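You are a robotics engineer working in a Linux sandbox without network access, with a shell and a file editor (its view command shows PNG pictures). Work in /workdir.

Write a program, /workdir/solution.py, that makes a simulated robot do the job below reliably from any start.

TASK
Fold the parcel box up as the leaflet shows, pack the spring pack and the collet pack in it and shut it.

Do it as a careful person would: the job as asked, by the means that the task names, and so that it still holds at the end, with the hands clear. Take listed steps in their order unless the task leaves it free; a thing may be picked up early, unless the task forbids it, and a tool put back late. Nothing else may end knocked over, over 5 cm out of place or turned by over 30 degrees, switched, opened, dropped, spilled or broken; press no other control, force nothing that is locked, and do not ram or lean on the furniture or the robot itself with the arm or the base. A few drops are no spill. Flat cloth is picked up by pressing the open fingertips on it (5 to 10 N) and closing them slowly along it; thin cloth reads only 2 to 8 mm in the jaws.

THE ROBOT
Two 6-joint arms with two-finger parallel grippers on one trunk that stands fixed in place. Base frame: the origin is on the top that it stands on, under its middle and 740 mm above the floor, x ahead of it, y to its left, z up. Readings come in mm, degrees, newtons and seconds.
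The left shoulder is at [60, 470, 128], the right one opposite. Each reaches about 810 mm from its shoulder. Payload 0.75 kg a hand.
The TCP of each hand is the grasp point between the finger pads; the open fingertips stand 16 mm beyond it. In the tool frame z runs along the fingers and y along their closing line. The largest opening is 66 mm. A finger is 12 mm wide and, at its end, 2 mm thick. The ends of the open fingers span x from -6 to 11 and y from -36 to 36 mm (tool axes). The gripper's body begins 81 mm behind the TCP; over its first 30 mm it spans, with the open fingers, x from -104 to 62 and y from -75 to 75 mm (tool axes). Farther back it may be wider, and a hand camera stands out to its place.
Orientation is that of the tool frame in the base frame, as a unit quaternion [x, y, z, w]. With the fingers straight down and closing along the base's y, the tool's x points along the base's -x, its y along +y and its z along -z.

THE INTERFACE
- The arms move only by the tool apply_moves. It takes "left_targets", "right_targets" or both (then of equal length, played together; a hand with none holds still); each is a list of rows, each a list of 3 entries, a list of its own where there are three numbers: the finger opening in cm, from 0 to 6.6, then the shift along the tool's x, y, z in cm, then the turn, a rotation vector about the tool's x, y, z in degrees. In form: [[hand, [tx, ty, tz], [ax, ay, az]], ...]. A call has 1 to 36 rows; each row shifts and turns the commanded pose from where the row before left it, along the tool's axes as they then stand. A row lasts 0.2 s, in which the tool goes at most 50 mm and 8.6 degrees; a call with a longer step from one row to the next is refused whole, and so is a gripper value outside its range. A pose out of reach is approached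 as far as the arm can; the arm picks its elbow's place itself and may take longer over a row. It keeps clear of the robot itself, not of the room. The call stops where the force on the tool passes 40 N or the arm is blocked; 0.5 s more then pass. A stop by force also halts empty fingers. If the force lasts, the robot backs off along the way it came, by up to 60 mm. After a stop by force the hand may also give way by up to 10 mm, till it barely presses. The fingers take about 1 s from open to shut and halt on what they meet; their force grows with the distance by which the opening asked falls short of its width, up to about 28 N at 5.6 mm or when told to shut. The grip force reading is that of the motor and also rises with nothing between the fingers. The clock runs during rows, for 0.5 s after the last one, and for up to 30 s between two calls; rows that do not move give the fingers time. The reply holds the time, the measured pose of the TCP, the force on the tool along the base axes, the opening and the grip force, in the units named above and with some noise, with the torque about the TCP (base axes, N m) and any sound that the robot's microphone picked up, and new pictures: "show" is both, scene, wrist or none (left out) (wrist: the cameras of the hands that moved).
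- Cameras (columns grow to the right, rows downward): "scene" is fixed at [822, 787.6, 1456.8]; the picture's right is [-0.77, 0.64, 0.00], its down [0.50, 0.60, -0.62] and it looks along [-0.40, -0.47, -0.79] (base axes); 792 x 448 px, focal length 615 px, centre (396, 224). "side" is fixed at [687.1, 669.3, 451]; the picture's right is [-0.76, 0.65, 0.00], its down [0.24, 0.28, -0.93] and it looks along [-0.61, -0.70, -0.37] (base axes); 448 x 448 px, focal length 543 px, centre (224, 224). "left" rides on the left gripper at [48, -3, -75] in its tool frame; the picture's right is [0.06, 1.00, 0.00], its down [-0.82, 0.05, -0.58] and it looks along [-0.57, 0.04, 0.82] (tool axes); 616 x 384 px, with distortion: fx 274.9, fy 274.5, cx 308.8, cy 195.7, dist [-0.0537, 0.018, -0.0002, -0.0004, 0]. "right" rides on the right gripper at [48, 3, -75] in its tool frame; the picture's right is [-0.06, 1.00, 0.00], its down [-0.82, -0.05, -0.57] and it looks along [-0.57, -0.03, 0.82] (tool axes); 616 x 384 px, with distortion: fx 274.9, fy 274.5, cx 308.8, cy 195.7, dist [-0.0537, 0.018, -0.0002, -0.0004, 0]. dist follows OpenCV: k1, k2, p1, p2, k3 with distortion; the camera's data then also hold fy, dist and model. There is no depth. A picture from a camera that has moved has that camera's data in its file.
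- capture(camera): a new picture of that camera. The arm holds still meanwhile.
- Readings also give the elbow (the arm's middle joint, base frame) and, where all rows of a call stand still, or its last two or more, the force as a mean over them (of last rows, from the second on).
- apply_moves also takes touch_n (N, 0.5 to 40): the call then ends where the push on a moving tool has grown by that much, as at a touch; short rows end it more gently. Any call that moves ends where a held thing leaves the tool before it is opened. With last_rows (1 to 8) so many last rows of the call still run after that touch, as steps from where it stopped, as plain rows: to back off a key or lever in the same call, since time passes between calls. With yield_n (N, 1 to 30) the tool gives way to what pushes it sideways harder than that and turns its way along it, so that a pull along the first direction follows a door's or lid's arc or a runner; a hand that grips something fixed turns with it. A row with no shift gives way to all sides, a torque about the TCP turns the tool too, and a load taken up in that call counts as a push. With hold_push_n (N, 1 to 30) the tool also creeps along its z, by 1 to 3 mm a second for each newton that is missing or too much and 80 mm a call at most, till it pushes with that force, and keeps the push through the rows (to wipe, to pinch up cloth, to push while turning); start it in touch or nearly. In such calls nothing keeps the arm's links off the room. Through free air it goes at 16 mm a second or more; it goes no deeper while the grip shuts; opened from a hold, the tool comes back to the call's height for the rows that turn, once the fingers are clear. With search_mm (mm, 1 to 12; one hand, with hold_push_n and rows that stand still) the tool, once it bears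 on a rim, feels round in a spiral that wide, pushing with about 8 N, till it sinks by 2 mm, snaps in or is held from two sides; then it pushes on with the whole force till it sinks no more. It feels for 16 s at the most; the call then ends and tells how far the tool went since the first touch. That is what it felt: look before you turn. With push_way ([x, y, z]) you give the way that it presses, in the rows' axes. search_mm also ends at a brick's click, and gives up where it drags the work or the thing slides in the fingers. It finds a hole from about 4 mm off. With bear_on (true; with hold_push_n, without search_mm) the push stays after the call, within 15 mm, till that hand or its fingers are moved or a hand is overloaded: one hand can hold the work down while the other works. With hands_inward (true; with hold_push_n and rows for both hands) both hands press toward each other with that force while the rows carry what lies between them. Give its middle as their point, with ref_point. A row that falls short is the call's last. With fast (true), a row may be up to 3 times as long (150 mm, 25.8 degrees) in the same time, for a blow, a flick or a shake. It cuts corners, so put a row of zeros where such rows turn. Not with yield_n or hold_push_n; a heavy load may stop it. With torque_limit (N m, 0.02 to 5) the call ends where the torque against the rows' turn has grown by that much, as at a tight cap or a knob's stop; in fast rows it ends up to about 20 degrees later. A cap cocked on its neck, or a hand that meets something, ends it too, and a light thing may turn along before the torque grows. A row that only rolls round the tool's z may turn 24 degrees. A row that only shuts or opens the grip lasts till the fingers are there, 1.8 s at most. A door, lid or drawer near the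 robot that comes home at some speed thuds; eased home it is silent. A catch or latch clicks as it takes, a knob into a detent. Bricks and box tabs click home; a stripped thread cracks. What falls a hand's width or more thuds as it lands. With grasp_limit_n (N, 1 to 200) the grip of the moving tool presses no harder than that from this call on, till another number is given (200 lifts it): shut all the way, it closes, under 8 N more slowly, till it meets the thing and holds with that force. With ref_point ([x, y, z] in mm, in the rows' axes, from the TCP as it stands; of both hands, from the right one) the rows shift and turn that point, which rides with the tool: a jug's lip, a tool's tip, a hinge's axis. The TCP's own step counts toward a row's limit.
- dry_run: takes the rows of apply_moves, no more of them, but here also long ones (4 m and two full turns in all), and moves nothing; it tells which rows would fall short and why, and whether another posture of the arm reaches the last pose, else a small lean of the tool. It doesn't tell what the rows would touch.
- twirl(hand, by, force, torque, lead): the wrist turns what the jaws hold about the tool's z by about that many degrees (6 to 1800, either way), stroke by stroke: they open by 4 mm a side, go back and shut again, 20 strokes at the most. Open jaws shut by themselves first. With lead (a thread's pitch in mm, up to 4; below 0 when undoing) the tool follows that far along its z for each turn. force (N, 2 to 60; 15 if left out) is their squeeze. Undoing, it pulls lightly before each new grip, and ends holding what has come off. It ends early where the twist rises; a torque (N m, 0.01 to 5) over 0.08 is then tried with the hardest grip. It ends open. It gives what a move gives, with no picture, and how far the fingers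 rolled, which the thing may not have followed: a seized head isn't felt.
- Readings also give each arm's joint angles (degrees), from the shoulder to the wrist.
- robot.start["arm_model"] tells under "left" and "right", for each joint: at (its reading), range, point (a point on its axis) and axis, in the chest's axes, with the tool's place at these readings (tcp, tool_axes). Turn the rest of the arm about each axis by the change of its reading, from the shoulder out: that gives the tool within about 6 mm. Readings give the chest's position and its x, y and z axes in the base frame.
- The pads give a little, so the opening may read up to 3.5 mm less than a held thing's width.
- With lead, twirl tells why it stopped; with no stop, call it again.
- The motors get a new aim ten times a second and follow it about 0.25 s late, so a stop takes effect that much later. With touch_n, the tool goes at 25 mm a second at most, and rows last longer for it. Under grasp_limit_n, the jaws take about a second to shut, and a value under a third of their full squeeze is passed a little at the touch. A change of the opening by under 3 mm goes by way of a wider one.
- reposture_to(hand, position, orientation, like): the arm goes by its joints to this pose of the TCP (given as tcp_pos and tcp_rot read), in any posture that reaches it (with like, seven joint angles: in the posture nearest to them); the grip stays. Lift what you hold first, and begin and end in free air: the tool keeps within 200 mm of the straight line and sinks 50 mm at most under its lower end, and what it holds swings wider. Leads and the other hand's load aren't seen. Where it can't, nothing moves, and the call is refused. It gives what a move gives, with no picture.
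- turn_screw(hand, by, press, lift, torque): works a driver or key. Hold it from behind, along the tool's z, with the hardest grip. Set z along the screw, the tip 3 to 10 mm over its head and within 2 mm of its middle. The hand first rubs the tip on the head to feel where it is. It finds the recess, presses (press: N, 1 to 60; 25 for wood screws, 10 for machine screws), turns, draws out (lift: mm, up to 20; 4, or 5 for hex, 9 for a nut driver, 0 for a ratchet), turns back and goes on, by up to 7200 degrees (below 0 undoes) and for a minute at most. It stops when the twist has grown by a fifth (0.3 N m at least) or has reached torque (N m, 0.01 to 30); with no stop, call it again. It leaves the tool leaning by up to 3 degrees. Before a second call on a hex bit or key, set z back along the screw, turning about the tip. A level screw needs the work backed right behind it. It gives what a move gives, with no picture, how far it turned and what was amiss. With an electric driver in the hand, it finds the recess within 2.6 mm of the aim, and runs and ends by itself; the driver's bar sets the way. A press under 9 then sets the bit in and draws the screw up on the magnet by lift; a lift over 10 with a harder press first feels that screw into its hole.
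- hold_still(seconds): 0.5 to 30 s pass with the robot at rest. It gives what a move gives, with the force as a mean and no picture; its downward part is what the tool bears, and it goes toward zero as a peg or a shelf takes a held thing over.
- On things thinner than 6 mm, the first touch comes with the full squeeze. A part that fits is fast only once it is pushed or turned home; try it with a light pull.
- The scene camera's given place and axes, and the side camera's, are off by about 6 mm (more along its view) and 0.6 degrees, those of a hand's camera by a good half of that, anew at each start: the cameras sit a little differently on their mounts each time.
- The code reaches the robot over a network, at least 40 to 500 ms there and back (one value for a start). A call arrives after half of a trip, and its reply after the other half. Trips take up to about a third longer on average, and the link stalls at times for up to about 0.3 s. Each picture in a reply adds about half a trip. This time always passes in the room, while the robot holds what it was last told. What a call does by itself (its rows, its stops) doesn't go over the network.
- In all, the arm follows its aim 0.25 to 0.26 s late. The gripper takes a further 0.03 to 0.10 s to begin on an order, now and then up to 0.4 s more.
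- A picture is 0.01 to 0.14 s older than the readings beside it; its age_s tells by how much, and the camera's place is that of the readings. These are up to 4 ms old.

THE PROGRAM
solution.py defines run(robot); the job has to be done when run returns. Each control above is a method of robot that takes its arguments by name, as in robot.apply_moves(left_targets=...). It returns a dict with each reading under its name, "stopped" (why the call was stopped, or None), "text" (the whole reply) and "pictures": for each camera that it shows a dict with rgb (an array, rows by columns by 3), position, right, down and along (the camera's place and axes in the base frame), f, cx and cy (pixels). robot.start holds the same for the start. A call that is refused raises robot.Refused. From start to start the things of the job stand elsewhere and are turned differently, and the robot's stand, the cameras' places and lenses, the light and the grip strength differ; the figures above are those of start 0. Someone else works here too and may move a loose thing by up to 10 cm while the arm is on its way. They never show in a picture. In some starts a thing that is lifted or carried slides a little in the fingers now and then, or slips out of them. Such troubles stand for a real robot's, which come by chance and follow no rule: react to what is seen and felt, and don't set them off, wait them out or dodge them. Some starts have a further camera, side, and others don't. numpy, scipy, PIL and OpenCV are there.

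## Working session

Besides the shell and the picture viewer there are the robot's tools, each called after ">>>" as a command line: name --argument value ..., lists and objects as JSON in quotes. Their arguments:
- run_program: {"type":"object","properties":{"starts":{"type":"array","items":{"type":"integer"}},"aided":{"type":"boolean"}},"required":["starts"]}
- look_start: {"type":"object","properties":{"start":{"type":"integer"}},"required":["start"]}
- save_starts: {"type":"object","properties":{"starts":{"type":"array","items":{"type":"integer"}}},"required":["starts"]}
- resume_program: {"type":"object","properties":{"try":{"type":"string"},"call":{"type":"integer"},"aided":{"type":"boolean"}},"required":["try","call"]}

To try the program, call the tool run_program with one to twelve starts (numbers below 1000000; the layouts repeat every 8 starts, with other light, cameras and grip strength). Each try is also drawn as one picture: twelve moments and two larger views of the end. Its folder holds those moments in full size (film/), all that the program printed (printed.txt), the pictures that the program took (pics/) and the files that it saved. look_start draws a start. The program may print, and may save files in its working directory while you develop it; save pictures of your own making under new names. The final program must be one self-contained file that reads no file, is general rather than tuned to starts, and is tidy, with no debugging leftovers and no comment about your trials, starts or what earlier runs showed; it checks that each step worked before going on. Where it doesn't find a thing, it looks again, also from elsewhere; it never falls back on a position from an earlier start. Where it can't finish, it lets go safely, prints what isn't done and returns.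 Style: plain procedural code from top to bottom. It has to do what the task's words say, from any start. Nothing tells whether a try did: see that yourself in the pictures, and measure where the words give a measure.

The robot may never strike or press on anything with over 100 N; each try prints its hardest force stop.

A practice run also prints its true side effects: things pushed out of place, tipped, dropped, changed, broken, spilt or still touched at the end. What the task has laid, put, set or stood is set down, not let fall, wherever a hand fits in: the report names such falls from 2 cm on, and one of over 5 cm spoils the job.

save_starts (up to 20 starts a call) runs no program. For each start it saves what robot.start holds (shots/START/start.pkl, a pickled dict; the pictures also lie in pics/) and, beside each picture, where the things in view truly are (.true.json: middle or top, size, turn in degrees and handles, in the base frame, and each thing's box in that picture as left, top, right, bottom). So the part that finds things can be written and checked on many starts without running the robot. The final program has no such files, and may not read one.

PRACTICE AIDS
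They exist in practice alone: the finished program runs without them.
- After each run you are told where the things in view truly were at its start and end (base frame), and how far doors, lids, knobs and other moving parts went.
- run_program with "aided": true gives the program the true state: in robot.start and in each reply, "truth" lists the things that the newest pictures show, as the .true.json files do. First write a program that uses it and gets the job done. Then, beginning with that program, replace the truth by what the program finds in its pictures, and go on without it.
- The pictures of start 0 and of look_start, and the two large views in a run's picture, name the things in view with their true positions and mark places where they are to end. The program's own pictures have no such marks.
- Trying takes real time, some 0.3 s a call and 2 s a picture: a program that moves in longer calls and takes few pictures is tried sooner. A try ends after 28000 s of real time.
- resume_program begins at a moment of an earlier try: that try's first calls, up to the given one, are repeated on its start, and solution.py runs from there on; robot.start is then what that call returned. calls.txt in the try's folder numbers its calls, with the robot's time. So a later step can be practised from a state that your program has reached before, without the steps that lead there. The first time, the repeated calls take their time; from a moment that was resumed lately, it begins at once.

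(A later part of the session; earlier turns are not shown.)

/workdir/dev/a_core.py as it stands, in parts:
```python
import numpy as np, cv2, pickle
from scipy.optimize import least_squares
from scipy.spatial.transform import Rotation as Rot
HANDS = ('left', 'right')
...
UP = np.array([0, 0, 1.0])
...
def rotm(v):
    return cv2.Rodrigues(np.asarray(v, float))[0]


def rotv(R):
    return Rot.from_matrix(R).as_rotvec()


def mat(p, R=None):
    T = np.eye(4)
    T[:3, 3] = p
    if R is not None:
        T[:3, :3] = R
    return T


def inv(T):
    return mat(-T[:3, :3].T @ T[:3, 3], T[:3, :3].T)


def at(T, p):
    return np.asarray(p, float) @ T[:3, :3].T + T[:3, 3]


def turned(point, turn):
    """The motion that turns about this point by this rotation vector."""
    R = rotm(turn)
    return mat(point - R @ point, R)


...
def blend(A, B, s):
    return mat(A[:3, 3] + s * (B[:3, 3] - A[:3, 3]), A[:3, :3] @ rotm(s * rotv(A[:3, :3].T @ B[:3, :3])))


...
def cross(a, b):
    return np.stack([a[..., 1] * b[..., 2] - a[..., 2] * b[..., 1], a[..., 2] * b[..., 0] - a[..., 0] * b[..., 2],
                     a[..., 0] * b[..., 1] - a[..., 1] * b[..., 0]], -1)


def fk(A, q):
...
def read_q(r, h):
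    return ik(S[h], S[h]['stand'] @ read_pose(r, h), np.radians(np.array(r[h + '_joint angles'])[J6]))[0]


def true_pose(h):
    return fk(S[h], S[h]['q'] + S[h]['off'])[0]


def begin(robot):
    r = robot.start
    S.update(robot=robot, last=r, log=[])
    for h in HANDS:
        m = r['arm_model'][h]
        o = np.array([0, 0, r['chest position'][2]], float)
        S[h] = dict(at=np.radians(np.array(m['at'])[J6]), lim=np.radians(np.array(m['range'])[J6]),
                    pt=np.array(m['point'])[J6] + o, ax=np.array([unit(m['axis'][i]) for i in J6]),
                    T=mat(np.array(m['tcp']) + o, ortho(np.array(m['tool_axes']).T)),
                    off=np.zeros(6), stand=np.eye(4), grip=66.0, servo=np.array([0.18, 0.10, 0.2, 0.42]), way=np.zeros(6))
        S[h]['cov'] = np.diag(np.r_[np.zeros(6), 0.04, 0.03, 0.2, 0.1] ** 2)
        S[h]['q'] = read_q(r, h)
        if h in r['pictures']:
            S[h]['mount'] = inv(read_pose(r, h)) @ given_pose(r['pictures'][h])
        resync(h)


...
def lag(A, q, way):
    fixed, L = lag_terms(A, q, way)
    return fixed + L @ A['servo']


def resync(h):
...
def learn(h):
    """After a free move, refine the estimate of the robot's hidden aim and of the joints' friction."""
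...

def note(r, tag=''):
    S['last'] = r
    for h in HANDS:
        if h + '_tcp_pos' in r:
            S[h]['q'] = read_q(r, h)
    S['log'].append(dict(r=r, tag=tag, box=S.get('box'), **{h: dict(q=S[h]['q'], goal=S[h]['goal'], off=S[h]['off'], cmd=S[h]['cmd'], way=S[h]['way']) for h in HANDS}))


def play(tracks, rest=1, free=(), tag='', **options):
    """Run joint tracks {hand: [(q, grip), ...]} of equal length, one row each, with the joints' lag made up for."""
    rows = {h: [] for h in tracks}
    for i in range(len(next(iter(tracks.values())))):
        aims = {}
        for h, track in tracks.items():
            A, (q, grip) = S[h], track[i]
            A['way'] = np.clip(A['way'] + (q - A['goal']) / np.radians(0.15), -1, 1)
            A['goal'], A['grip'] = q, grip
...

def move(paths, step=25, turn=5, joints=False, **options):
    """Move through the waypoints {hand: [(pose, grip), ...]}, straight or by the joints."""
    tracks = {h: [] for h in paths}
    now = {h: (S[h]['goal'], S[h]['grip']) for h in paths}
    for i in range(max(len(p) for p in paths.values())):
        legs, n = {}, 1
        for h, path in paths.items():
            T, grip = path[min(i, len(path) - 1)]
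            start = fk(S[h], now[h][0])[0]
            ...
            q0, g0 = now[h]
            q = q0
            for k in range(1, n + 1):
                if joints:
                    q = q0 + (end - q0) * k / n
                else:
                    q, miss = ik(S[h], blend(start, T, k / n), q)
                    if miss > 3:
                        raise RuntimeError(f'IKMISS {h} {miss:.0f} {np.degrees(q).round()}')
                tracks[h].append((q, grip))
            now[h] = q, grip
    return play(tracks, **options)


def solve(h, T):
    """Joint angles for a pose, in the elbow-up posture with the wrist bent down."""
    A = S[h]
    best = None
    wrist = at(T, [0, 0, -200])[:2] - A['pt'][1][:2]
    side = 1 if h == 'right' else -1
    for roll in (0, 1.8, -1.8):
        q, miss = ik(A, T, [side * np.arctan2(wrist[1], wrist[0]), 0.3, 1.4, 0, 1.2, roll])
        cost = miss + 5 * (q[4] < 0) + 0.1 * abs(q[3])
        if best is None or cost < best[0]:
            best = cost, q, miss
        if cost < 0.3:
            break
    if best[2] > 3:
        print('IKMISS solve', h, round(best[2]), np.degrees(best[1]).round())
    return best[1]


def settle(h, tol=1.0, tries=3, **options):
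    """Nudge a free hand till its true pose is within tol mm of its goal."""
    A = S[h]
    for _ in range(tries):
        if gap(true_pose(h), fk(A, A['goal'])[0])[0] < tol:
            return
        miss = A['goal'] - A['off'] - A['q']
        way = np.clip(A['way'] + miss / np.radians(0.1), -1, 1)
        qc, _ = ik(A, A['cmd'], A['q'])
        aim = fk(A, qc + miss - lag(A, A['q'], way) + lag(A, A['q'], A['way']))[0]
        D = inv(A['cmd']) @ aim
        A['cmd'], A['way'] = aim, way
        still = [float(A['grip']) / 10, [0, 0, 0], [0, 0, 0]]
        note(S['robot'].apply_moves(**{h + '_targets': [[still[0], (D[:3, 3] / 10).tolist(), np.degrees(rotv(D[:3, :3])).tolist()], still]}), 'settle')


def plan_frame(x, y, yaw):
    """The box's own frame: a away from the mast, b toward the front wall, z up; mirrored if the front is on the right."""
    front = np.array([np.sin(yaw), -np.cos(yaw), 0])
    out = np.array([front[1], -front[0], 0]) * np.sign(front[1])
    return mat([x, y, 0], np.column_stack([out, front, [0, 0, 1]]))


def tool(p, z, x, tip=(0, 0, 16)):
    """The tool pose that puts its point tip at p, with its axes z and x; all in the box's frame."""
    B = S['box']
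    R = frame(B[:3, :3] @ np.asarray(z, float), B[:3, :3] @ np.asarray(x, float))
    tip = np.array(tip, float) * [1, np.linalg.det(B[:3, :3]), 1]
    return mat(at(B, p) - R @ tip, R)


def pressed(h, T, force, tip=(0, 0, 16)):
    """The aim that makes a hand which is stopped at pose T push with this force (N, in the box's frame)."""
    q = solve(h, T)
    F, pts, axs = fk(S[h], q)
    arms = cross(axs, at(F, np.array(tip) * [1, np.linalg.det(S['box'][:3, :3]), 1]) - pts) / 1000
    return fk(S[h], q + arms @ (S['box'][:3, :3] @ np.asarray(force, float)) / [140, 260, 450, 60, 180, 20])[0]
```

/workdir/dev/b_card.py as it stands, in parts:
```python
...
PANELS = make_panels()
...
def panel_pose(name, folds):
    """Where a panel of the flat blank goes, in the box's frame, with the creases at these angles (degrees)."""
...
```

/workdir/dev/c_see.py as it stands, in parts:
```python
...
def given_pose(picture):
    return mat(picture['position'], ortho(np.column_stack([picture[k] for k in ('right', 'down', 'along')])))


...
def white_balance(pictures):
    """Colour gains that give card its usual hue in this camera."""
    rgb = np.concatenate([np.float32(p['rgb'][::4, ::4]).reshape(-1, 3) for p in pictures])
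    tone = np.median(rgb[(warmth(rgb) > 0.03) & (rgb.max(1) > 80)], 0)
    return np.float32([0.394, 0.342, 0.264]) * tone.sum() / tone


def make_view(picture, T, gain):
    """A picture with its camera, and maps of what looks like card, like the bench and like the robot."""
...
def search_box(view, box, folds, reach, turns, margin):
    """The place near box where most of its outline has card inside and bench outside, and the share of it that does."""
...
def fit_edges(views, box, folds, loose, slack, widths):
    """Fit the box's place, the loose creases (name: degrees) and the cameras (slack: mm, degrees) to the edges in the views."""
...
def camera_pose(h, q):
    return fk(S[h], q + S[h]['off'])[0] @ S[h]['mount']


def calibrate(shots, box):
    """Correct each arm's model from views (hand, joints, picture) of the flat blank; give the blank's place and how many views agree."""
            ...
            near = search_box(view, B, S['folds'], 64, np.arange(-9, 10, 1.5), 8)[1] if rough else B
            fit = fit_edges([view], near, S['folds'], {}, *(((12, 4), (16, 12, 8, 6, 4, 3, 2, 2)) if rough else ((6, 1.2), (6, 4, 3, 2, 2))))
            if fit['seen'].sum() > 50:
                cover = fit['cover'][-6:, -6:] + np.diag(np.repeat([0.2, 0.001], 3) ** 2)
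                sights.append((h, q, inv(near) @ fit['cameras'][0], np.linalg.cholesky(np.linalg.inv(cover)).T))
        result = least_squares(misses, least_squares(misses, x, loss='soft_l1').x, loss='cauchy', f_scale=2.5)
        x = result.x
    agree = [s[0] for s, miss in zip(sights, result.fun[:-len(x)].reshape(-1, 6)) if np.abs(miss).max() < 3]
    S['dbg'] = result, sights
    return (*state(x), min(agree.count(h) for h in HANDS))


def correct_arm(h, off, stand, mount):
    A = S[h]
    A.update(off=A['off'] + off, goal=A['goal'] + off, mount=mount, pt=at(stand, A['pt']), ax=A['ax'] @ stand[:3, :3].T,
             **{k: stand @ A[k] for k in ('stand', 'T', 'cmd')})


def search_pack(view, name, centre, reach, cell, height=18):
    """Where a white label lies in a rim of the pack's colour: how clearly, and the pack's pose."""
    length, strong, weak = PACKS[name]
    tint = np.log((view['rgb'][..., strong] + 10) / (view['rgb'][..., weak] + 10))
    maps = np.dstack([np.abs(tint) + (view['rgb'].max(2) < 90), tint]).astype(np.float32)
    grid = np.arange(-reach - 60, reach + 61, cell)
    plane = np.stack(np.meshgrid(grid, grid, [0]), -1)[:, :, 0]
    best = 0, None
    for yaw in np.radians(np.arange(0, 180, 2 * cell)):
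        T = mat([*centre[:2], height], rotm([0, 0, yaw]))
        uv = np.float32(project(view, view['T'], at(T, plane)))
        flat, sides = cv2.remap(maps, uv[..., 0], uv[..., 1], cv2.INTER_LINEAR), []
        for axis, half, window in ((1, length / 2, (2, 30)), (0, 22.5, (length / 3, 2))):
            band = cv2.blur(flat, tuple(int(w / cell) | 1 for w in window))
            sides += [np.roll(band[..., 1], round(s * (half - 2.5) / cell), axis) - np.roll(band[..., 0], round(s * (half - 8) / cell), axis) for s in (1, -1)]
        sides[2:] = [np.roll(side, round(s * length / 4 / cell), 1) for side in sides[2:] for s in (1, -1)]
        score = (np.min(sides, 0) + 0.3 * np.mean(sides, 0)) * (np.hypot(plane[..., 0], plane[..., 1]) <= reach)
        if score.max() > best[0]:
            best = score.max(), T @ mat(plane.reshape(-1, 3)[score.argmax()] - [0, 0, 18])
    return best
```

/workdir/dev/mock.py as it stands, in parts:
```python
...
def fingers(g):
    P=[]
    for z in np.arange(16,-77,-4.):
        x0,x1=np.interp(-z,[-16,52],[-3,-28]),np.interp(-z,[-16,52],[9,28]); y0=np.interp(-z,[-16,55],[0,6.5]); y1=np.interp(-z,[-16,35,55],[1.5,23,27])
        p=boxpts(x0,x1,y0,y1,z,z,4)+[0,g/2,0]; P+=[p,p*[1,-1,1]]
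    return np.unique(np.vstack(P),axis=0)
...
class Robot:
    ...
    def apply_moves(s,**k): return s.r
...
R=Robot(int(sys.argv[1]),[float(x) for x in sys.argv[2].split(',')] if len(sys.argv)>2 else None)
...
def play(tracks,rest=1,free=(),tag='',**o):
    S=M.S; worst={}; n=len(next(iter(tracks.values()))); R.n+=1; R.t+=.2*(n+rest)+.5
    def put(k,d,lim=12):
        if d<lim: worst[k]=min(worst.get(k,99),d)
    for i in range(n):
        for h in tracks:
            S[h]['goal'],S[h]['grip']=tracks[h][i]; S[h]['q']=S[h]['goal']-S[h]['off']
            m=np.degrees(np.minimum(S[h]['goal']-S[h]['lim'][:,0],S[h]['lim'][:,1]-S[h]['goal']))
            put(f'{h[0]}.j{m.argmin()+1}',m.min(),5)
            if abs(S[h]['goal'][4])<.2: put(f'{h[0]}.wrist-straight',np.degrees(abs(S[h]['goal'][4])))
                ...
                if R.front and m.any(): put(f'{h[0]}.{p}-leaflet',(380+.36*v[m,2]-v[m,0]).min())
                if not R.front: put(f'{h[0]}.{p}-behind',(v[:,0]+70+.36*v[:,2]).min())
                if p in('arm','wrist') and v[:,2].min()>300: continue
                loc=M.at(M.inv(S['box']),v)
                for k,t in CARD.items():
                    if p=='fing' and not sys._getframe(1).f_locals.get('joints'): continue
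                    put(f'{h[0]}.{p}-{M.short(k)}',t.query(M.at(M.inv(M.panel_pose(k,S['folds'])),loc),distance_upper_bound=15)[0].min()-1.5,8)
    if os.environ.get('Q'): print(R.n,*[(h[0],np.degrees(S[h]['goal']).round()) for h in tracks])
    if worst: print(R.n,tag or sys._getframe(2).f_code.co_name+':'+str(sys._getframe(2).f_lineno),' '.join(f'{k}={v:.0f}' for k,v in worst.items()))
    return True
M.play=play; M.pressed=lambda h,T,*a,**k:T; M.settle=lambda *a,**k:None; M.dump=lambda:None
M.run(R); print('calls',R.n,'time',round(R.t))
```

```bash
cd /workdir; python3 - <<'E'
p='dev/a_core.py'; s=open(p).read()
a=s.index('def play('); b=s.index('def move(')
s=s[:a]+'''def play(tracks, rest=1, free=(), **options):
    """Run joint tracks {hand: [(q, grip), ...]} of equal length, with the joints' lag made up for."""
    rows, steps = {h: [] for h in tracks}, []
    for i in range(len(next(iter(tracks.values())))):
        aims = {}
        for h, track in tracks.items():
            A, (q, grip) = S[h], track[i]
            A['way'] = np.clip(A['way'] + (q - A['goal']) / np.radians(0.15), -1, 1)
            A['goal'], A['grip'] = q, grip
            aims[h] = fk(A, q - A['off'] - lag(A, q, A['way']))[0]
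        n = 1 + int(max(max(d / 49, a / 8.4) for d, a in (gap(S[h]['cmd'], aims[h]) for h in tracks)))
        steps += [i] * n
        for h in tracks:
            start = S[h]['cmd']
            rows[h] += [row_to(h, blend(start, aims[h], k / n)) for k in range(1, n + 1)]
    for h in tracks:
        rows[h] += [row_to(h, S[h]['cmd'])] * rest
    for i in range(0, len(steps) + rest, 36):
        extra = options if i + 36 >= len(steps) + rest else {}
        r = S['robot'].apply_moves(**{h + '_targets': rows[h][i:i + 36] for h in tracks}, **extra)
        note(r)
        if r['stopped'] or 'out of reach' in r['text']:
            print('STOP', r['stopped'], [l for l in r['text'].split('\\n') if 'out of reach' in l])  # DEBUG
            for h in tracks:
                resync(h)
            row = re.search(r'row (\\d+)', r['stopped'] or '')
            if not row or 'left the tool' not in r['stopped']:
                raise Mishap(r['stopped'] or 'a pose was out of reach')
            done = steps[min(i + int(row[1]), len(steps) - 1)] if steps else 0
            return play({h: track[done:] for h, track in tracks.items()}, rest, **options)
    for h in free:
        learn(h)


def row_to(h, aim):
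    D, S[h]['cmd'] = inv(S[h]['cmd']) @ aim, aim
    return [float(S[h]['grip']) / 10, (D[:3, 3] / 10).tolist(), np.degrees(rotv(D[:3, :3])).tolist()]


'''+s[b:]
s=s.replace("import numpy as np, cv2, pickle\n","import re\n\nimport cv2\nimport numpy as np\n")
s=s.replace("S = {}\n","S = {}\n\n\nclass Mishap(Exception):\n    \"\"\"A step went wrong and has to be tried again.\"\"\"\n\n\nclass Stuck(Exception):\n    \"\"\"A step keeps going wrong.\"\"\"\n",1)
s=s.replace("raise RuntimeError(f'IKMISS {h} {miss:.0f} {np.degrees(q).round()}')","raise Mishap(f'the {h} hand cannot reach its place')")
s=s.replace("""    if best[2] > 3:
        print('IKMISS solve', h, round(best[2]), np.degrees(best[1]).round())
""","""    if best[2] > 3:
        raise Mishap(f'the {h} hand cannot reach its place')
""")
s=s.replace("    return play(tracks, **options)\n\n\ndef solve","    play(tracks, **options)\n\n\ndef solve")
a=s.index('def settle('); b=s.index('def plan_frame')
s=s[:a]+s[b:]
a=s.index('def note('); b=s.index('def play(')
s=s[:a]+'''def note(r):
    S['last'] = r
    for h in HANDS:
        S[h]['q'] = read_q(r, h)
    record(r)  # DEBUG


'''+s[b:]
s=s.replace("S.update(robot=robot, last=r, log=[])","S.update(robot=robot, last=r, folds=dict.fromkeys(PANELS, 0.0))")
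s=s.replace("""        if h in r['pictures']:
            S[h]['mount']""","""        if h in r['pictures']:  # DEBUG
            S[h]['mount']""")
open(p,'w').write(s)
E
cat > dev/d_steps.py <<'E'


def toward(h):
    """The way from the box toward this hand's shoulder."""
    return np.array([0, 1.0 if h == S['F'] else -1.0, 0])


def tilted(way, degrees):
    """The upward direction, tilted toward way."""
    return np.sin(np.radians(degrees)) * np.asarray(way, float) + np.cos(np.radians(degrees)) * UP


def raised(T, height):
    return mat(T[:3, 3] + height * UP, T[:3, :3])


def goal(h):
    return fk(S[h], S[h]['goal'])[0]


def holding_pose(h, a, b, lean):
    return tool([a, b, 3], -tilted(toward(h), lean), toward(h), (8, 0, 16))


def rest_pose(h):
    return tool(toward(h) * 190 + [20, 0, 170], -tilted(toward(h), 10), toward(h))


def hover(**poses):
    """Go through free air to where a step begins."""
    move({S[role]: [pose] for role, pose in poses.items()}, joints=True, free=[S[role] for role in poses])


def hold_down(h, T, force=28):
    move({h: [(raised(T, 12), None)]}, free=[h])
    move({h: [(T, None), (pressed(h, T, -force * UP), None)]}, step=8)


def lift_off(h, T):
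    move({h: [(T, None), (raised(T, 90), None)]})


def check_grip(h, least, most):
    if not least <= S['last'][h + '_grip_width'] <= most:
        raise Mishap(f"the {h} hand's grip reads {S['last'][h + '_grip_width']} mm")


def on_panel(name, folds, along, r, face=0):
    """A point r from a panel's crease, and the panel's outward direction, with the creases at these angles."""
    _, point, out, _ = PANELS[name]
    P, out = panel_pose(name, {**S['folds'], **folds}), np.array([*out, 0.0])
    return at(P, np.array([*point, 1.5 + 1.5 * face]) + along * np.abs(out[[1, 0, 2]]) + r * out), P[:3, :3] @ out


def flap_grasp(name, folds, along, x, r=22):
    p, way = on_panel(name, folds, along, r)
    return tool(p, -way, x, (3, 0, 16))


def lift_flap(role, name, along, width, x, hold, push, lifted, swept, most=36):
    """Raise a flap's edge off the bench by friction while the other hand holds the blank, and take it between the fingers."""
    helper = 'F' if role == 'K' else 'K'
    h, other = S[role], S[helper]
    out = np.array([*PANELS[name][2], 0.0])
    sign = np.sign(np.cross(-UP, x) @ out)
    span = at(inv(S['box']), hold[:3, 3]) - on_panel(name, lifted(0), along, width)[0]
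    aim = (span - (span @ out) * out) * [1, 1, 0] / abs(span @ out)

    def finger(folds, r, lean, gap=66, force=0, down=0):
        (p, way), tip = on_panel(name, folds, along, r), (3, sign * gap / 2, 16)
        T = tool(p, -tilted(out, lean), x, tip)
        return (pressed(h, T, force * (aim - way) - down * UP, tip) if force else T), gap

    def holding(force):
        return [(pressed(other, hold, force / 2 * (out - aim) - 28 * UP), 0)]

    hover(**{role: (raised(finger(lifted(0), width + 5, 0)[0], 90), 66), helper: (raised(hold, 90), 0)})
    move({h: [finger(lifted(12), width + 6, 8)]}, free=[h])
    hold_down(other, hold)
    move({h: [finger(lifted(0), width + 5, 8), finger(lifted(-5), width + 4, 8)]}, step=8)
    move({h: [finger(lifted(-4), width, 8, force=push + 4, down=4)], other: holding(push)}, step=5)
    move({h: [finger(lifted(t), width, min(20, 8 + 0.6 * t), force=push, down=-2) for t in range(0, most + 1, 6)]}, step=2, turn=2)
    snap('lifted')
    move({h: [finger(lifted(most), width + 7, 20), finger(lifted(10), width + 10, 16), finger(lifted(0), width + 6, 16)], other: holding(0)}, step=6)
    move({h: [finger(swept(0), width - 2, 16, force=0.4 * push)] +
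             [finger(swept(t), width - 2 - t / 4, 16 - t / 13, 66 - t / 2, force=push * max(0, 0.4 - t / 150)) for t in range(10, 81, 10)]}, step=6)
    snap('swept')
    grasp = flap_grasp(name, swept(80), along, x)
    move({h: [(grasp, 14), (grasp, 0)]}, step=6, rest=3)
    check_grip(h, 0.8, 6)
    move({other: [(hold, 0), (raised(hold, 60), 0), (rest_pose(other), 66)]})


def fold_side(s):
    name, h, b = ('side', s), S['K'], -72
    x = toward(h)
    lift_flap('K', name, b, 53.1, x, holding_pose(S['F'], -25 * s, b + 35, 34), 20, lambda t: {name: t}, lambda t: {name: t})
    move({h: [(flap_grasp(name, {name: t}, b, x), 0) for t in [*range(90, 141, 10), *range(130, 79, -10)]]}, step=6)
    move({h: [(None, 40)]}, rest=3)
    move({h: [(raised(goal(h), 80), None)]})
    S['folds'][name] = 70


def work_place(b):
    """Where the box is worked on: square to the robot, clear of its mast, and b toward the front hand."""
    side = np.sign(S['box'][1, 1])
    return plan_frame(222, b * side, np.pi * (side > 0))


def carry_box(h, to):
    move({h: [(to @ inv(S['box']) @ goal(h), None)]}, step=10, turn=2, rest=2)
    S['box'] = to


def shift_blank():
    """Slide the blank to the work place by its far side wall."""
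    name, h = ('side', 1), S['K']
    grasp = flap_grasp(name, {name: 82}, -45, toward(h))
    hover(K=(raised(grasp, 80), 44))
    move({h: [(grasp, 44), (grasp, 0)]}, step=12, rest=3)
    check_grip(h, 0.8, 6)
    carry_box(h, work_place(-25))
    move({h: [(None, 40)]}, rest=3)
    move({h: [(raised(goal(h), 80), None)]})


def fold_ear(s, e):
    name, (role, helper) = ('ear', s, e), 'FK'[::e]
    h, other = S[role], S[helper]

    def grasp(angle, lift=0):
        P = panel_pose(name, {('side', s): 85, name: angle})
        return tool(at(P, [s * (121 + lift), e * 127, 1.5]), P[:3, :3] @ [-s, 0, 0], P[:3, :3] @ [0, e, 0], (3, 0, 16))

    hold, start = holding_pose(other, 0, -175 * e, 10), S['folds'][name]
    hover(**{role: (grasp(start, 80), 40), helper: (raised(hold, 90), 50)})
    hold_down(other, hold, 15)
    move({h: [(grasp(start), 40), (grasp(start), 0)]}, step=12, rest=3)
    check_grip(h, 0.8, 6)
    move({h: [(grasp(t), 0) for t in [*np.linspace(start, 144, 19), *range(134, 69, -8)]]}, turn=8)
    move({h: [(grasp(70), 24), (grasp(70), 24), (grasp(70, 80), 24)]})
    lift_off(other, hold)
    S['folds'][name] = 70


def chain(front, top):
    return dict(front=front, top=top / 2, inner=top / 2)


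def crease_top():
    """Fold the inner wall over, so that it stands off the front wall."""
    h, x = S['F'], np.array([-1.0, 0, 0])
    lift_flap('F', 'inner', 0, 51.5, x, holding_pose(S['K'], 0, -30, 27), 9, lambda t: chain(0.1 * t, 0.9 * t), lambda t: chain(0.48 * t, 0.52 * t), 72)
    move({h: [(flap_grasp('inner', chain(38 - 30 * t, 42 + 95 * t), 0, x), 0) for t in np.linspace(0, 1, 9)]}, step=6)
    snap('over')
    move({h: [(flap_grasp('inner', chain(8 + 12 * t, 137 - 72 * t), 0, x), 0) for t in np.linspace(0, 1, 6)]}, step=6)
    move({h: [(None, 40)]}, rest=3)
    move({h: [(raised(goal(h), 70), None)]})
    S['folds'].update(front=7, top=66, inner=1)


def raise_front():
    h, other, out = S['F'], S['K'], np.array([0, 1.0, 0])

    def finger(p, lean):
        return tool(p, -tilted(out, lean), [-1, 0, 0], (3, 33, 16)), 66

    def push(angle):
        return finger(on_panel('front', dict(front=angle), 0, 44, -1)[0], 35 + angle / 5)

    hold = holding_pose(other, 0, -45, 30)
    hover(F=finger([0, 175, 90], 35), K=(raised(hold, 90), 0))
    hold_down(other, hold)
    move({h: [finger([0, 168, 12], 35), finger([0, 160, 4], 35)]}, step=12, free=[h])
    move({h: [push(t) for t in range(5, 106, 10)]}, step=6)
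    snap('pushed')
    move({h: [push(t) for t in range(95, 44, -10)] + [finger([0, 160, 40], 40), finger([0, 170, 110], 35)]}, step=10)
    lift_off(other, hold)
    S['folds'].update(front=54, top=66)


def two_tips(outer, inner, a=0, x=-1):
    """The pose and opening that put the fingertips at these places (b, z), across the front wall."""
    d = np.subtract(outer, inner)
    return tool([a, *np.add(outer, inner) / 2], [0, d[1], -d[0]], [x, 0, 0], (3, 0, 16)), np.linalg.norm(d) - 2


def front_pinch(lean=0):
    return tool([0, 93, 14], -tilted([0, 1, 0], lean), [-1, 0, 0], (3, 0, 16))


def push_side(s):
    """Push a side wall upright, so that its ear springs in under the front wall's top."""
    h, x, tip = S['K'], toward(S['K']), (3, -30 * s, 16)

    def finger(a, z=36):
        return tool([s * a, -40, z], -tilted(x, 28) - [0.12 * s, 0, 0], x, tip)

    hover(K=(finger(118, 100), 60))
    move({h: [(finger(118), 60)]}, free=[h])
    move({h: [(finger(92), 60), (pressed(h, finger(86), [-5 * s, 0, 0], tip), 60)]}, step=5, rest=3)
    snap('side')
    move({h: [(finger(95), 60), (finger(112), 60), (finger(112, 100), 60)]}, step=10)


def roll_front():
    """Stand the front wall up, roll the inner wall over the ears and rock it till its tabs click into their slots."""
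    h, other = S['F'], S['K']
    front, top = S['folds']['front'], S['folds']['top']

    def roof(front, top, above=0, force=0):
        T, gap = two_tips(*at(panel_pose('top', dict(front=front, top=top)), [[0, 153.6, -above], [0, 197.6, -above]])[:, 1:])
        return (pressed(h, T, -force * tilted([0, 1, 0], 90 - front), (3, 22, 16)) if force else T), gap

    def straddle(outer, angle):
        T, gap = two_tips(outer, on_panel('inner', dict(front=90, top=90, inner=angle), 0, 42, -1)[0][1:])
        return pressed(h, T, -6 * tilted([0, 1, 0], angle)), gap

    hold = holding_pose(other, 0, -70, 34)
    hover(F=roof(front, top, 50), K=(raised(hold, 90), 0))
    hold_down(other, hold)
    move({h: [roof(front, top, 10)]}, free=[h])
    move({h: [roof(front + t * (84 - front), top + t * (91 - top), 0, 4 + 16 * t) for t in np.linspace(0, 1, 7)]}, step=5, turn=3)
    snap('roof')
    S['folds'].update(front=90, top=85)
    move({other: [(hold, 0), (raised(hold, 110), 0)]})
    for s in (-1, 1):
        push_side(s)
    hover(K=(raised(hold, 90), 0))
    hold_down(other, hold)
    snap('held')
    move({h: [straddle((98, 60), 4), straddle((109, 58), 6), straddle((108, 36), 6), straddle((101, 16), 8)]}, step=5, turn=4)
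    snap('astride')
    move({h: [straddle((99, 15), angle) for angle in (20, 35, 50, 65)]}, step=4, turn=3, rest=2)
    snap('rolled')
    move({h: [(front_pinch(), None)]}, step=2, turn=3, rest=2)
    move({h: [(None, 0)]}, rest=6)
    snap('pinched'); where(h)
    clicks = 0
    for lean in (9, -7, 11, -9, 13, -11):
        move({h: [(front_pinch(lean), 0)]}, turn=2, rest=3)
        snap(f'rock{lean}'); where(h)
        clicks += S['last']['text'].count('click')
        if clicks > 1:
            break
    move({h: [(front_pinch(), 0)]}, turn=2)
    move({h: [(None, 40)]}, rest=3)
    move({h: [(raised(goal(h), 70), None)]})
    lift_off(other, hold)
    S['folds'].update({'front': 90, 'top': 80, 'inner': 100, **{k: 89 for s in (1, -1) for k in (('side', s), ('ear', s, 1))}})
E
cat > dev/e_lid.py <<'E'


def tipped(angle):
    """The motion that tips the box onto its front edge."""
    return S['box'] @ turned(np.array([0, 98.1, 0]), [-np.radians(angle), 0, 0]) @ inv(S['box'])


def pinch_front():
    h, pinch = S['F'], front_pinch()
    hover(F=(raised(pinch, 80), 36))
    move({h: [(pinch, 36), (pinch, 0)]}, step=15, rest=3)
    check_grip(h, 5, 13)


def release_front():
    move({S['F']: [(None, 36)]}, rest=3)
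    move({S['F']: [(raised(goal(S['F']), 75), None)]})


def shift_box():
    """Slide the box by its front wall to where the lid can be worked on."""
    pinch_front()
    carry_box(S['F'], work_place(40))
    release_front()


def lid_grasp(r=22, **folds):
    return flap_grasp('flap', folds, 0, [-1, 0, 0], r)


def raise_back():
    """Tip the box to lift the lid off the bench, take the lid by its flap, push the ears in and raise the back wall."""
    h, k, pinch = S['F'], S['K'], front_pinch()

    def ears(b, z, lean):
        return tool([0, b, z], -tilted(toward(h), lean), toward(h), (8, 0, 16))

    flat = dict(back=-3, lid=0, flap=0)
    pinch_front()
    hover(K=(tipped(30) @ lid_grasp(75, **flat), 66))
    move({h: [(tipped(t) @ pinch, 0) for t in range(0, 31, 5)]}, step=8, turn=3, rest=3)
    snap('tipped'); where(h)
    move({k: [(tipped(30) @ lid_grasp(**flat), grip) for grip in (66, 0)]}, rest=4)
    move({h: [(tipped(30 - t) @ pinch, 0) for t in range(0, 31, 5)],
          k: [(tipped(30 - t) @ lid_grasp(back=t / 5 - 3, lid=t / 6, flap=0.7 * t), 0) for t in range(0, 31, 5)]}, step=8, turn=3)
    check_grip(k, 0.8, 6)
    release_front()
    hover(F=(ears(-145, 80, 10), 56))
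    move({h: [(ears(-145, 10, 10), 56)]}, free=[h])
    move({h: [(ears(-80, 10, 10), 56)]}, step=8)
    snap('ears')
    move({h: [(ears(-80, 8, 45), 56)]}, free=[h])
    move({h: [(ears(-80, 3, 45), 56), (pressed(h, ears(-80, 3, 45), -20 * UP, (8, 0, 16)), 56)]}, step=8)
    move({k: [(lid_grasp(back=t, lid=min(10, 5 + t / 4), flap=21 - 0.34 * t), 0) for t in np.linspace(3, 92, 15)]}, step=12, turn=3)
    snap('back'); where(k)
    move({k: [(lid_grasp(back=92 - 60 * t, lid=10 - 12 * t, flap=10 * t - 10), 0) for t in np.linspace(0, 1, 8)]}, step=15)
    move({k: [(None, 40)]}, rest=3)
    move({k: [(lid_grasp(70, back=30, lid=0, flap=0), 40), (raised(lid_grasp(70, back=30, lid=0, flap=0), 70), 40)]})
    move({h: [(ears(-80, 3, 45), 10), (ears(-80, 14, 45), 10)]}, step=8)
    move({h: [(ears(-50, 40, 35), 10), (ears(-20, 90, 20), 10)]})
    S['folds'].update({'back': 23, 'lid': 7, 'flap': 0, ('ear', 1, -1): 81, ('ear', -1, -1): 81})


def crease_wing(s):
    h, k, name, slant = S['F'], S['K'], ('wing', s), np.radians(35)

    def grasp(angle, back=0):
        P = panel_pose(name, {**S['folds'], name: angle})
        z = np.array([-s * np.sin(slant), np.cos(slant), 0])
        x = np.array([-s * np.cos(slant), -np.sin(slant), 0])
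        return tool(at(P, np.array([s * 108, -286, 1.5]) - back * z), P[:3, :3] @ z, P[:3, :3] @ x, (3, 0, 16))

    hold, start = holding_pose(h, 0, -30, 20), S['folds'][name]
    hover(K=(raised(grasp(start, 70), 60), 50), F=(raised(hold, 90), 0))
    hold_down(h, hold, 20)
    move({k: [(grasp(start, 60), 50)]}, free=[k])
    move({k: [(grasp(start), 50), (grasp(start), 0)]}, step=12, rest=4)
    check_grip(k, 0.8, 6)
    move({k: [(grasp(t), 0) for t in np.linspace(start, 110, 12)]}, turn=6)
    snap('over'); where(k)
    move({k: [(grasp(t), 0) for t in range(105, 59, -10)]}, turn=6)
    move({k: [(None, 30)]}, rest=3)
    move({k: [(grasp(60, 90), 30), (raised(grasp(60, 90), 50), 30)]})
    lift_off(h, hold)
    S['folds'][name] = 54


def crease_flap():
    h, k = S['F'], S['K']
    hold = holding_pose(h, 0, -30, 20)
    hover(K=(raised(lid_grasp(80), 80), 50), F=(raised(hold, 90), 0))
    hold_down(h, hold, 20)
    move({k: [(lid_grasp(70), 50)]}, free=[k])
    move({k: [(lid_grasp(), 50), (lid_grasp(), 0)]}, rest=4)
    check_grip(k, 0.8, 6)
    move({k: [(lid_grasp(back=30, flap=t), 0) for t in np.linspace(S['folds']['flap'], 120, 13)]}, step=15)
    snap('flap'); where(k)
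    move({k: [(lid_grasp(back=30, flap=t), 0) for t in range(110, 59, -10)]}, step=15)
    move({k: [(None, 40)]}, rest=3)
    move({k: [(lid_grasp(70, back=30, flap=58), 40)]})
    lift_off(h, hold)
    S['folds']['flap'] = 57


def pack_grasp(P):
    """The grasp from above across a pack that lies at pose P."""
    P = inv(S['box']) @ P
    return tool(P[:3, 3] + 3 * UP, -UP, -P[:3, 0] * np.sign(P[0, 0]), (3, 0, 16))


def view_pack(name, P):
    """Look closely at where a pack should lie, and give its pose if it does."""
    h, grasp = S['F'], pack_grasp(P)
    hover(F=(raised(grasp, 115) @ mat([30, 0, 0]), 66))
    clear, P = search_pack(glance([h])[0], name, P[:3, 3], 60, 1.25, P[2, 3])
    return P if clear > 0.2 else None


def find_pack(name):
    """Seek a pack in the scene picture and from the hands' cameras, and look closely at the likeliest places."""
    for _ in range(2):
        go_to_rest()
        picture = S['robot'].capture(camera='scene')['pictures']['scene']
        views = [make_view(picture, given_pose(picture), white_balance([picture])), *glance(HANDS)]
        finds = [search_pack(view, name, S['box'][:3, 3] * [0.8, 3, 0], 420, 2.5, 0) for view in views]
        for clear, P in sorted(finds, key=lambda find: -find[0]):
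            P = view_pack(name, P) if clear > 0.08 else None
            if P is not None:
                return P
    raise Mishap(f'the {name} pack is not to be seen')


def put_pack(name, b):
    h, put = S['F'], tool([0, b, 6], -UP, [-1, 0, 0], (3, 0, 16))
    grasp = pack_grasp(find_pack(name))
    move({h: [(raised(grasp, 25), 66)]}, free=[h])
    move({h: [(grasp, 66), (grasp, 0)]}, step=12, rest=3)
    where(h)
    check_grip(h, 40, 48)
    move({h: [(raised(grasp, 75), 0), (raised(put, 70), 0), (raised(put, 10), 0)]}, free=[h])
    check_grip(h, 40, 48)
    move({h: [(put, 0), (put, 54)]}, step=5, rest=3)
    move({h: [(raised(put, 85), 54)]})


def lid_frame(back, lid):
    """The lid's frame: origin in the middle of its crease, y along it toward the flap, z out of its outer face."""
    return panel_pose('lid', dict(back=back, lid=lid)) @ mat([0, -149.5, 1.5], np.diag([1.0, -1, -1]))


def tuck_wings():
    """Raise the lid, squeeze its wings together and lower them in between the side walls."""
    h, k = S['F'], S['K']

    def lid_at(angle):
        back = min(90, angle - np.interp(angle, [30, 115], [7, 28])) if angle < 118 else 90
        return lid_frame(back, angle - back)

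    def corner(angle, a, off=0, force=0):
        L = lid_at(angle)
        slant, dive = np.radians([np.interp(angle, [30, 115, 150], [62, 20, -10]), np.interp(angle, [30, 80], [8, 27])])
        line, out = np.array([np.cos(dive), 0, -np.sin(dive)]), np.array([np.sin(dive), 0, np.cos(dive)])
        z = -np.cos(slant) * out - np.sin(slant) * np.array([0, 1, 0])
        x = np.cross(z, line)
        T = tool(at(L, np.array([a, 148, off + 1.5]) + (33 - 66 * np.array([1, 0, 0])) * line), L[:3, :3] @ z, L[:3, :3] @ x * -np.sign(x[1]), (3, 0, 16))
        return (pressed(k, T, [-force, 0, 0]) if force else T), 66

    def finger(angle, a, force=0):
        T = tool(at(lid_at(angle), [-a, 142, -28]), [0.47, -0.62, -0.62], [0, 1, -1], (3, 0, 16))
        return (pressed(h, T, [force, 0, 0]) if force else T), 0

    start = S['folds']['back'] + S['folds']['lid']
    under = corner(start, 125, 25)[0]
    pinch_front()
    hover(K=(raised(under @ mat([0, 0, -70]), 120), 66))
    move({k: [(under @ mat([0, 0, -70]), 66), (under, 66)]})
    move({k: [corner(t, 125) for t in np.linspace(start - 3, 115, 16)]}, step=15, turn=4)
    snap('raised'); where(k)
    release_front()
    hover(F=(finger(115, 135)[0] @ mat([0, 0, -60]), 0))
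    move({h: [finger(115, 122)]}, free=[h])
    move({h: [finger(115, 108), finger(115, 84, 5)], k: [corner(115, 108), corner(115, 82, 0, 5)]}, step=6, rest=2)
    snap('squeezed'); where(h); where(k)
    angles = np.linspace(115, 152, 10)
    move({h: [finger(t, 84, 5) for t in angles], k: [corner(t, 82, 0, 5) for t in angles]}, step=8, turn=3)
    snap('lowered'); where(h); where(k)
    move({h: [finger(152, 90), finger(152, 115)], k: [corner(152, 90), corner(152, 100)]}, step=8)
    move({h: [(raised(goal(h), 90), None)], k: [(raised(goal(k), 50), None)]})
    S['folds'].update({'back': 90, 'lid': 60, ('wing', 1): 88, ('wing', -1): 88})


def tuck_flap():
    """Bend the flap in behind the front wall, with the other hand behind the box, and press the lid home."""
    h, k = S['F'], S['K']

    def astride(angle, l, off=0, force=0):
        L = lid_frame(90, angle)
        T, gap = two_tips(at(L, [0, l, off - 17])[1:], at(L, [0, 160, off + 1.5])[1:], -30, 1)
        return (pressed(h, T, [0, -force, 0]) if force else T), min(66, gap + 1)

    def behind(b, force=0, up=0):
        T = tool([-30, b, 44 + up], -tilted(toward(k), 40), toward(k), (-2, 0, 16))
        return (pressed(k, T, [0, force, 0]) if force else T), 50

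    angle = S['folds']['lid'] + S['folds']['back'] - 90
    hover(F=astride(angle, 208, 60), K=behind(-130, 0, 70))
    move({h: [astride(angle, 208), astride(68, 208)]}, step=10)
    move({k: [behind(-115), behind(-99)]}, step=12)
    move({h: [astride(70, 197), astride(70, 179, 0, 8)], k: [behind(-98), behind(-98, 8)]}, step=4, rest=4)
    snap('flap'); where(h); where(k)
    move({h: [astride(t, 179, 0, 8) for t in (76, 82)]}, step=4, rest=2)
    snap('lid82'); where(h)
    move({h: [astride(82, 185), astride(82, 208)], k: [behind(-98), behind(-99)]}, step=4, rest=3)
    T, gap = astride(90, 208)
    move({h: [(T, gap), (pressed(h, T, -10 * UP), gap)]}, step=5, rest=2)
    snap('home'); where(h)
    move({h: [(T, gap), astride(90, 208, 15), astride(90, 208, 90)], k: [behind(-100), behind(-120), behind(-130, 0, 90)]})
    S['folds'].update(lid=90, flap=90)
E
cat > dev/f_main.py <<'E'


def glance(hands):
    """Fresh views from these hands' cameras."""
    play({h: [] for h in hands}, show='wrist')
    return [make_view(S['last']['pictures'][h], camera_pose(h, S[h]['q']), S[h]['gain']) for h in hands]


def go_to_rest():
    hover(**{role: (rest_pose(S[role]), 66) for role in 'FK'})


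def let_go():
    """Open the hands and lift them clear."""
    for h in HANDS:
        resync(h)
    for _ in range(3):
        try:
            move({h: [(None, min(66, max(S[h]['grip'], S['last'][h + '_grip_width'] + 14)))] for h in HANDS}, rest=4)
            return move({h: [(raised(goal(h), np.clip(170 - goal(h)[2, 3], 0, 100)), None)] for h in HANDS}, step=12)
        except Mishap as mishap:
            print('while letting go:', mishap)


def survey():
    """Find the blank, and learn from views of it where each hand truly is."""
    picture = S['robot'].capture(camera='scene')['pictures']['scene']
    view = make_view(picture, given_pose(picture), white_balance([picture]))
    _, S['box'] = max((search_box(view, plan_frame(210, 0, yaw), S['folds'], 150, range(-30, 31, 3), 10) for yaw in (0, np.pi)), key=lambda find: find[0])
    S['F'], S['K'] = HANDS if S['box'][1, 1] > 0 else HANDS[::-1]
    shots = []
    for q in np.radians(SURVEY):
        n = 1 + int(max(np.degrees(np.abs(q - S[h]['goal']).max()) for h in HANDS) / 7)
        play({h: [(p, 66) for p in np.linspace(S[h]['goal'], q, n + 1)[1:]] for h in HANDS}, rest=2, free=HANDS, show='wrist')
        shots += [(h, S[h]['q'], S['last']['pictures'][h]) for h in HANDS]
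    for h in HANDS:
        S[h]['gain'] = white_balance([picture for hand, _, picture in shots if hand == h])
    arms, S['box'], agreeing = calibrate(shots, S['box'])
    for h in HANDS:
        correct_arm(h, *arms[h])
    calibrated(agreeing)  # DEBUG
    return agreeing >= 5


def look(creases=()):
    go_to_rest()
    views = glance(HANDS)
    fit = fit_edges(views, S['box'], S['folds'], {'box': (10, 3), **dict.fromkeys(creases, 12)}, (0.5, 0.1), (12, 8, 6, 4, 3, 2, 2))
    expected = dict(S['folds']), S['box']  # DEBUG
    S['box'], S['folds'] = fit['box'], fit['folds']
    looked(creases, fit, expected)  # DEBUG


def secure(what, least, step, *args):
    """Repeat a step till the cameras show each of its creases bent by at least so many degrees."""
    for _ in range(3):
        try:
            step(*args)
        except Mishap as mishap:
            print(f'{what}: {mishap}')
            let_go()
        look(least)
        if all(S['folds'][name] >= angle for name, angle in least.items()):
            return
    raise Stuck(what)


SURVEY = [[-21, -24, 144, 57, 90, 50], [23, 3, 115, 33, 87, -85], [46, 16, 81, 15, 86, -128],
          [108, 1, 124, -50, 75, -54], [114, -7, 128, -53, 71, 24], [63, -8, 118, 30, 55, 72], [55, -11, 111, 6, 72, -36]]


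def stages():
    yield 'far side', {('side', 1): 55}, fold_side, 1
    yield 'shift', {}, shift_blank
    yield 'near side', {('side', -1): 55}, fold_side, -1
    for e in (1, -1):
        for s in (-1, 1):
            yield 'ear', {('ear', s, e): 55}, fold_ear, s, e
    yield 'top', {'top': 45, 'front': -9}, crease_top
    yield 'front', {'top': 45, 'front': 40}, raise_front
    yield 'roll', {'front': 84}, roll_front
    yield 'shift', {}, shift_box
    yield 'back', {'back': 12, 'lid': -20}, raise_back
    for s in (1, -1):
        yield 'wing', {('wing', s): 40, 'back': 12, 'lid': -20}, crease_wing, s
    yield 'flap', {'flap': 40, 'back': 12, 'lid': -20}, crease_flap
    yield 'spring', {}, put_pack, 'spring', -33
    yield 'collet', {'back': 12, 'lid': -20}, put_pack, 'collet', 33
    yield 'wings', {'back': 75, 'lid': 40}, tuck_wings
    yield 'shut', {'back': 80, 'lid': 84}, tuck_flap
E
cat > dev/dbg.py <<'E'


import pickle, sys
np.set_printoptions(suppress=True, linewidth=200, precision=1)
SHOWN, LOG, DBG = {}, [], dict(G=np.eye(4), truth=True, snaps=True)


def slim(r):
    pics = {c: {**p, 'rgb': cv2.imencode('.jpg', np.asarray(p['rgb'])[:, :, ::-1], [cv2.IMWRITE_JPEG_QUALITY, 97 if c != 'scene' else 85, cv2.IMWRITE_JPEG_SAMPLING_FACTOR, 0x111111])[1]} for c, p in (r.get('pictures') or {}).items()}
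    return {**r, 'pictures': pics}


def record(r, tag=''):
    if not DBG.get('mock'):
        LOG.append(dict(r=slim(r), tag=tag, box=S.get('box'), folds=dict(S['folds']), **{h: dict(q=S[h]['q'], goal=S[h]['goal'], cam=camera_pose(h, S[h]['q']) if 'mount' in S[h] else None, gain=S[h].get('gain'), true=true_pose(h)) for h in HANDS}))


def dump():
    pickle.dump(dict(log=LOG, start=slim(S['robot'].start), G=DBG['G']), open('log.pkl', 'wb'))


def key_of(n, mirror):
    w = n.replace('parcel box ', '').split()
    s = (1 if w[0] == 'left' else -1) * mirror
    if w[0] in ('left', 'right'):
        return ('side', s) if w[1] == 'side' else ('wing', s) if w[-1] == 'wing' else ('ear', s, 1 if w[1] == 'front' else -1)
    return {'front wall': 'front', 'wall top': 'top', 'inner wall': 'inner', 'back wall': 'back', 'lid': 'lid', 'lid flap': 'flap'}.get(' '.join(w))


def short(k):
    return k if isinstance(k, str) else k[0][0] + ''.join('+' if x > 0 else '-' for x in k[1:])


def true_state(r):
    things = {t['name']: t for t in r.get('truth') or []}
    P, Q = [], []
    for n, p in (('', (0, 0)), (' left side', (-91.2, 0)), (' right side', (91.2, 0)), (' front wall', (0, -96.6)), (' back wall', (0, 96.6))):
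        t = things.get('parcel box' + n)
        if t:
            P.append(p); Q.append(t['pivot' if n else 'centre'][:2])
    B = None
    if len(P) > 1:
        P, Q = np.array(P) @ [1, 1j], np.array(Q) @ [1, 1j]
        yaw = np.angle(((Q - Q.mean()) * np.conj(P - P.mean())).sum())
        c = Q.mean() - P.mean() * np.exp(1j * yaw)
        B = DBG['G'] @ plan_frame(c.real, c.imag, yaw)
    mirror = round(np.linalg.det((S['box'] if B is None else B)[:3, :3]))
    return B, {key_of(n, mirror): t['now'] for n, t in things.items() if 'now' in t and n.startswith('parcel box ')}, things


def box_err(B, T):
    D = inv(T) @ B
    return np.r_[D[:2, 3], np.degrees(np.arctan2(D[1, 0], D[0, 0]))]


def changes(folds):
    new = {k: v for k, v in folds.items() if abs(v - SHOWN.get(k, 0)) > 2.5}
    SHOWN.update(new)
    return sorted(f'{short(k)}={v:.0f}' for k, v in new.items())


def snap(tag='', cam='scene'):
    if DBG.get('mock') or not DBG['snaps']:
        return
    r = S['robot'].capture(camera=cam)
    record(r, tag)
    B, folds, things = true_state(r)
    tilt = things.get('parcel box', {}).get('tilt')
    print(f"  [{len(LOG)}] {tag}", '' if B is None else box_err(B, S['box']), f'tilt{tilt}' if tilt else '', *changes(folds), *[l for l in S['last']['text'].split('\n') if 'heard' in l.lower()])


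def calibrated(n):
    B = true_state(S['last'])[0]
    if B is not None:
        DBG['G'] = S['box'] @ inv(B)
    print('calibrated', n, S['box'][:2, 3], *[np.degrees(S[h]['off']) for h in HANDS])


def looked(creases, fit, expected):
    B, folds, things = true_state(S['last'])
    LOG[-1].update(tag='look', creases=list(creases), expected=expected)
    print(f"[{len(LOG)}] t={S['last']['t']:.0f} look", S['box'][:2, 3], '' if B is None else f"err{box_err(S['box'], B)} moved{box_err(B, expected[1])}", *[f"{short(k)}:{S['folds'][k]:.0f}/{folds.get(k, np.nan):.0f}" for k in creases], '|', *changes(folds))
    if DBG['truth'] and B is not None:
        S['box'] = B
        S['folds'].update(folds)


def where(h, tip=(0, 0, 16)):
    if DBG.get('mock'):
        return
    B = S['box']
    tip = np.array(tip, float) * [1, np.linalg.det(B[:3, :3]), 1]
    g = at(inv(B), at(fk(S[h], S[h]['goal'])[0], tip))
    p = at(inv(B), at(true_pose(h), tip))
    print(f"      {h[0]} at{p} off{p - g} F{np.array(S['last'][h + '_wrist_force']) @ B[:3, :3]} g{S['last'][h + '_grip_width']}")
E
cat > dev/exp10.py <<'E'


def run(robot):
    begin(robot)
    try:
        survey()
        look()
        for what, least, *step in stages():
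            print('--', what)
            secure(what, least, *step)
    except (Stuck, Mishap) as e:
        print('STUCK', e)
    finally:
        dump()
E
cat > dev/build.sh <<'E'
#!/bin/bash
cd /workdir; cat dev/a_core.py dev/b_card.py dev/c_see.py dev/d_steps.py dev/e_lid.py dev/f_main.py dev/dbg.py dev/$1.py > solution.py
E
python3 - <<'E'
p='/workdir/dev/c_see.py'; s=open(p).read()
s=s.replace("def search_pack(view, name, centre, reach, cell, height=18):","def search_pack(view, name, centre, reach, cell, floor):").replace("mat([*centre[:2], height],","mat([*centre[:2], floor + 18],")
s=s.replace("    S['dbg'] = result, sights\n","    S['dbg'] = result, sights  # DEBUG\n")
open(p,'w').write(s)
p='/workdir/dev/mock.py'; s=open(p).read()
s=s.replace("    S=M.S; worst={}; n=len","    S=M.S; worst={}; S['last']=R.r; n=len")
s=s.replace("print(R.n,tag or sys._getframe(2).f_code.co_name+':'+str(sys._getframe(2).f_lineno),","print(R.n,[f.f_code.co_name+':'+str(f.f_lineno) for f in (sys._getframe(2),sys._getframe(3)) if f.f_code.co_name not in ('hover','hold_down')][0],")
a=s.index("M.play=play")
s=s[:a]+'''M.play=play; M.pressed=lambda h,T,*a,**k:T; M.dump=lambda:None; M.DBG['mock']=True
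PK={0:((79,306,-155),(217,252,161)),1:((13,286,165),(231,302,-177)),2:((42,240,-176),(198,307,-153)),3:((67,313,-155),(200,322,-144)),4:((49,296,148),(267,272,178)),5:((4,331,149),(189,345,-164)),6:((-2,275,139),(223,327,151)),7:((270,-292,-15),(34,-340,22))}
def survey():
    S=M.S; S['box']=R.box; S['F'],S['K']=M.HANDS if R.box[1,1]>0 else M.HANDS[::-1]
    for h in M.HANDS: S[h]['goal']=S[h]['q']=np.radians(M.SURVEY[-1])
    return True
def find_pack(name):
    x,y,a=PK[int(sys.argv[1])%8][name!='spring']; P=M.mat([x,y,0],M.rotm([0,0,np.radians(a)]))
    M.hover(F=(M.raised(M.pack_grasp(P),115)@M.mat([30,0,0]),66)); return P
M.survey=survey; M.look=lambda *a,**k:M.go_to_rest(); M.check_grip=lambda *a:None; M.find_pack=find_pack
exec(os.environ.get('PATCH',''))
M.run(R); print('calls',R.n,'time',round(R.t))
'''
open(p,'w').write(s)
E
dev/build.sh exp10; time python3 dev/mock.py 2
```

```text
-- far side
2 lift_flap:662 l.rail-r.rail=10
3 lift_flap:663 l.rail-r.rail=10
4 lift_flap:664 l.rail-r.rail=11
6 lift_flap:665 l.rail-r.rail=10
7 lift_flap:666 l.rail-r.rail=9
8 lift_flap:667 l.rail-r.rail=9
12 lift_flap:676 l.rail-r.rail=10
-- shift
-- near side
23 lift_flap:662 l.rail-r.rail=10
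24 lift_flap:663 l.rail-r.rail=10
25 lift_flap:664 l.rail-r.rail=11
27 lift_flap:665 l.rail-r.rail=10
28 lift_flap:666 l.rail-r.rail=9
29 lift_flap:667 l.rail-r.rail=9
30 lift_flap:669 r.rail-mast=12
33 lift_flap:676 l.rail-r.rail=10
-- ear
-- ear
-- ear
-- ear
-- top
81 crease_top:739 l.j5=3
82 crease_top:741 l.j5=3
-- front
-- roll
-- shift
-- back
-- wing
-- wing
167 crease_wing:912 r.wrist-base=10
168 crease_wing:914 r.wrist-base=10
-- flap
flap: the right hand cannot reach its place
181 go_to_rest:1063 r.fing-flap=-1
flap: the right hand cannot reach its place
189 go_to_rest:1063 r.fing-flap=-1
flap: the right hand cannot reach its place
197 go_to_rest:1063 r.fing-flap=-1
STUCK flap
calls 197 time 541
real	0m26.885s
user	0m26.913s
sys	0m0.076s
```

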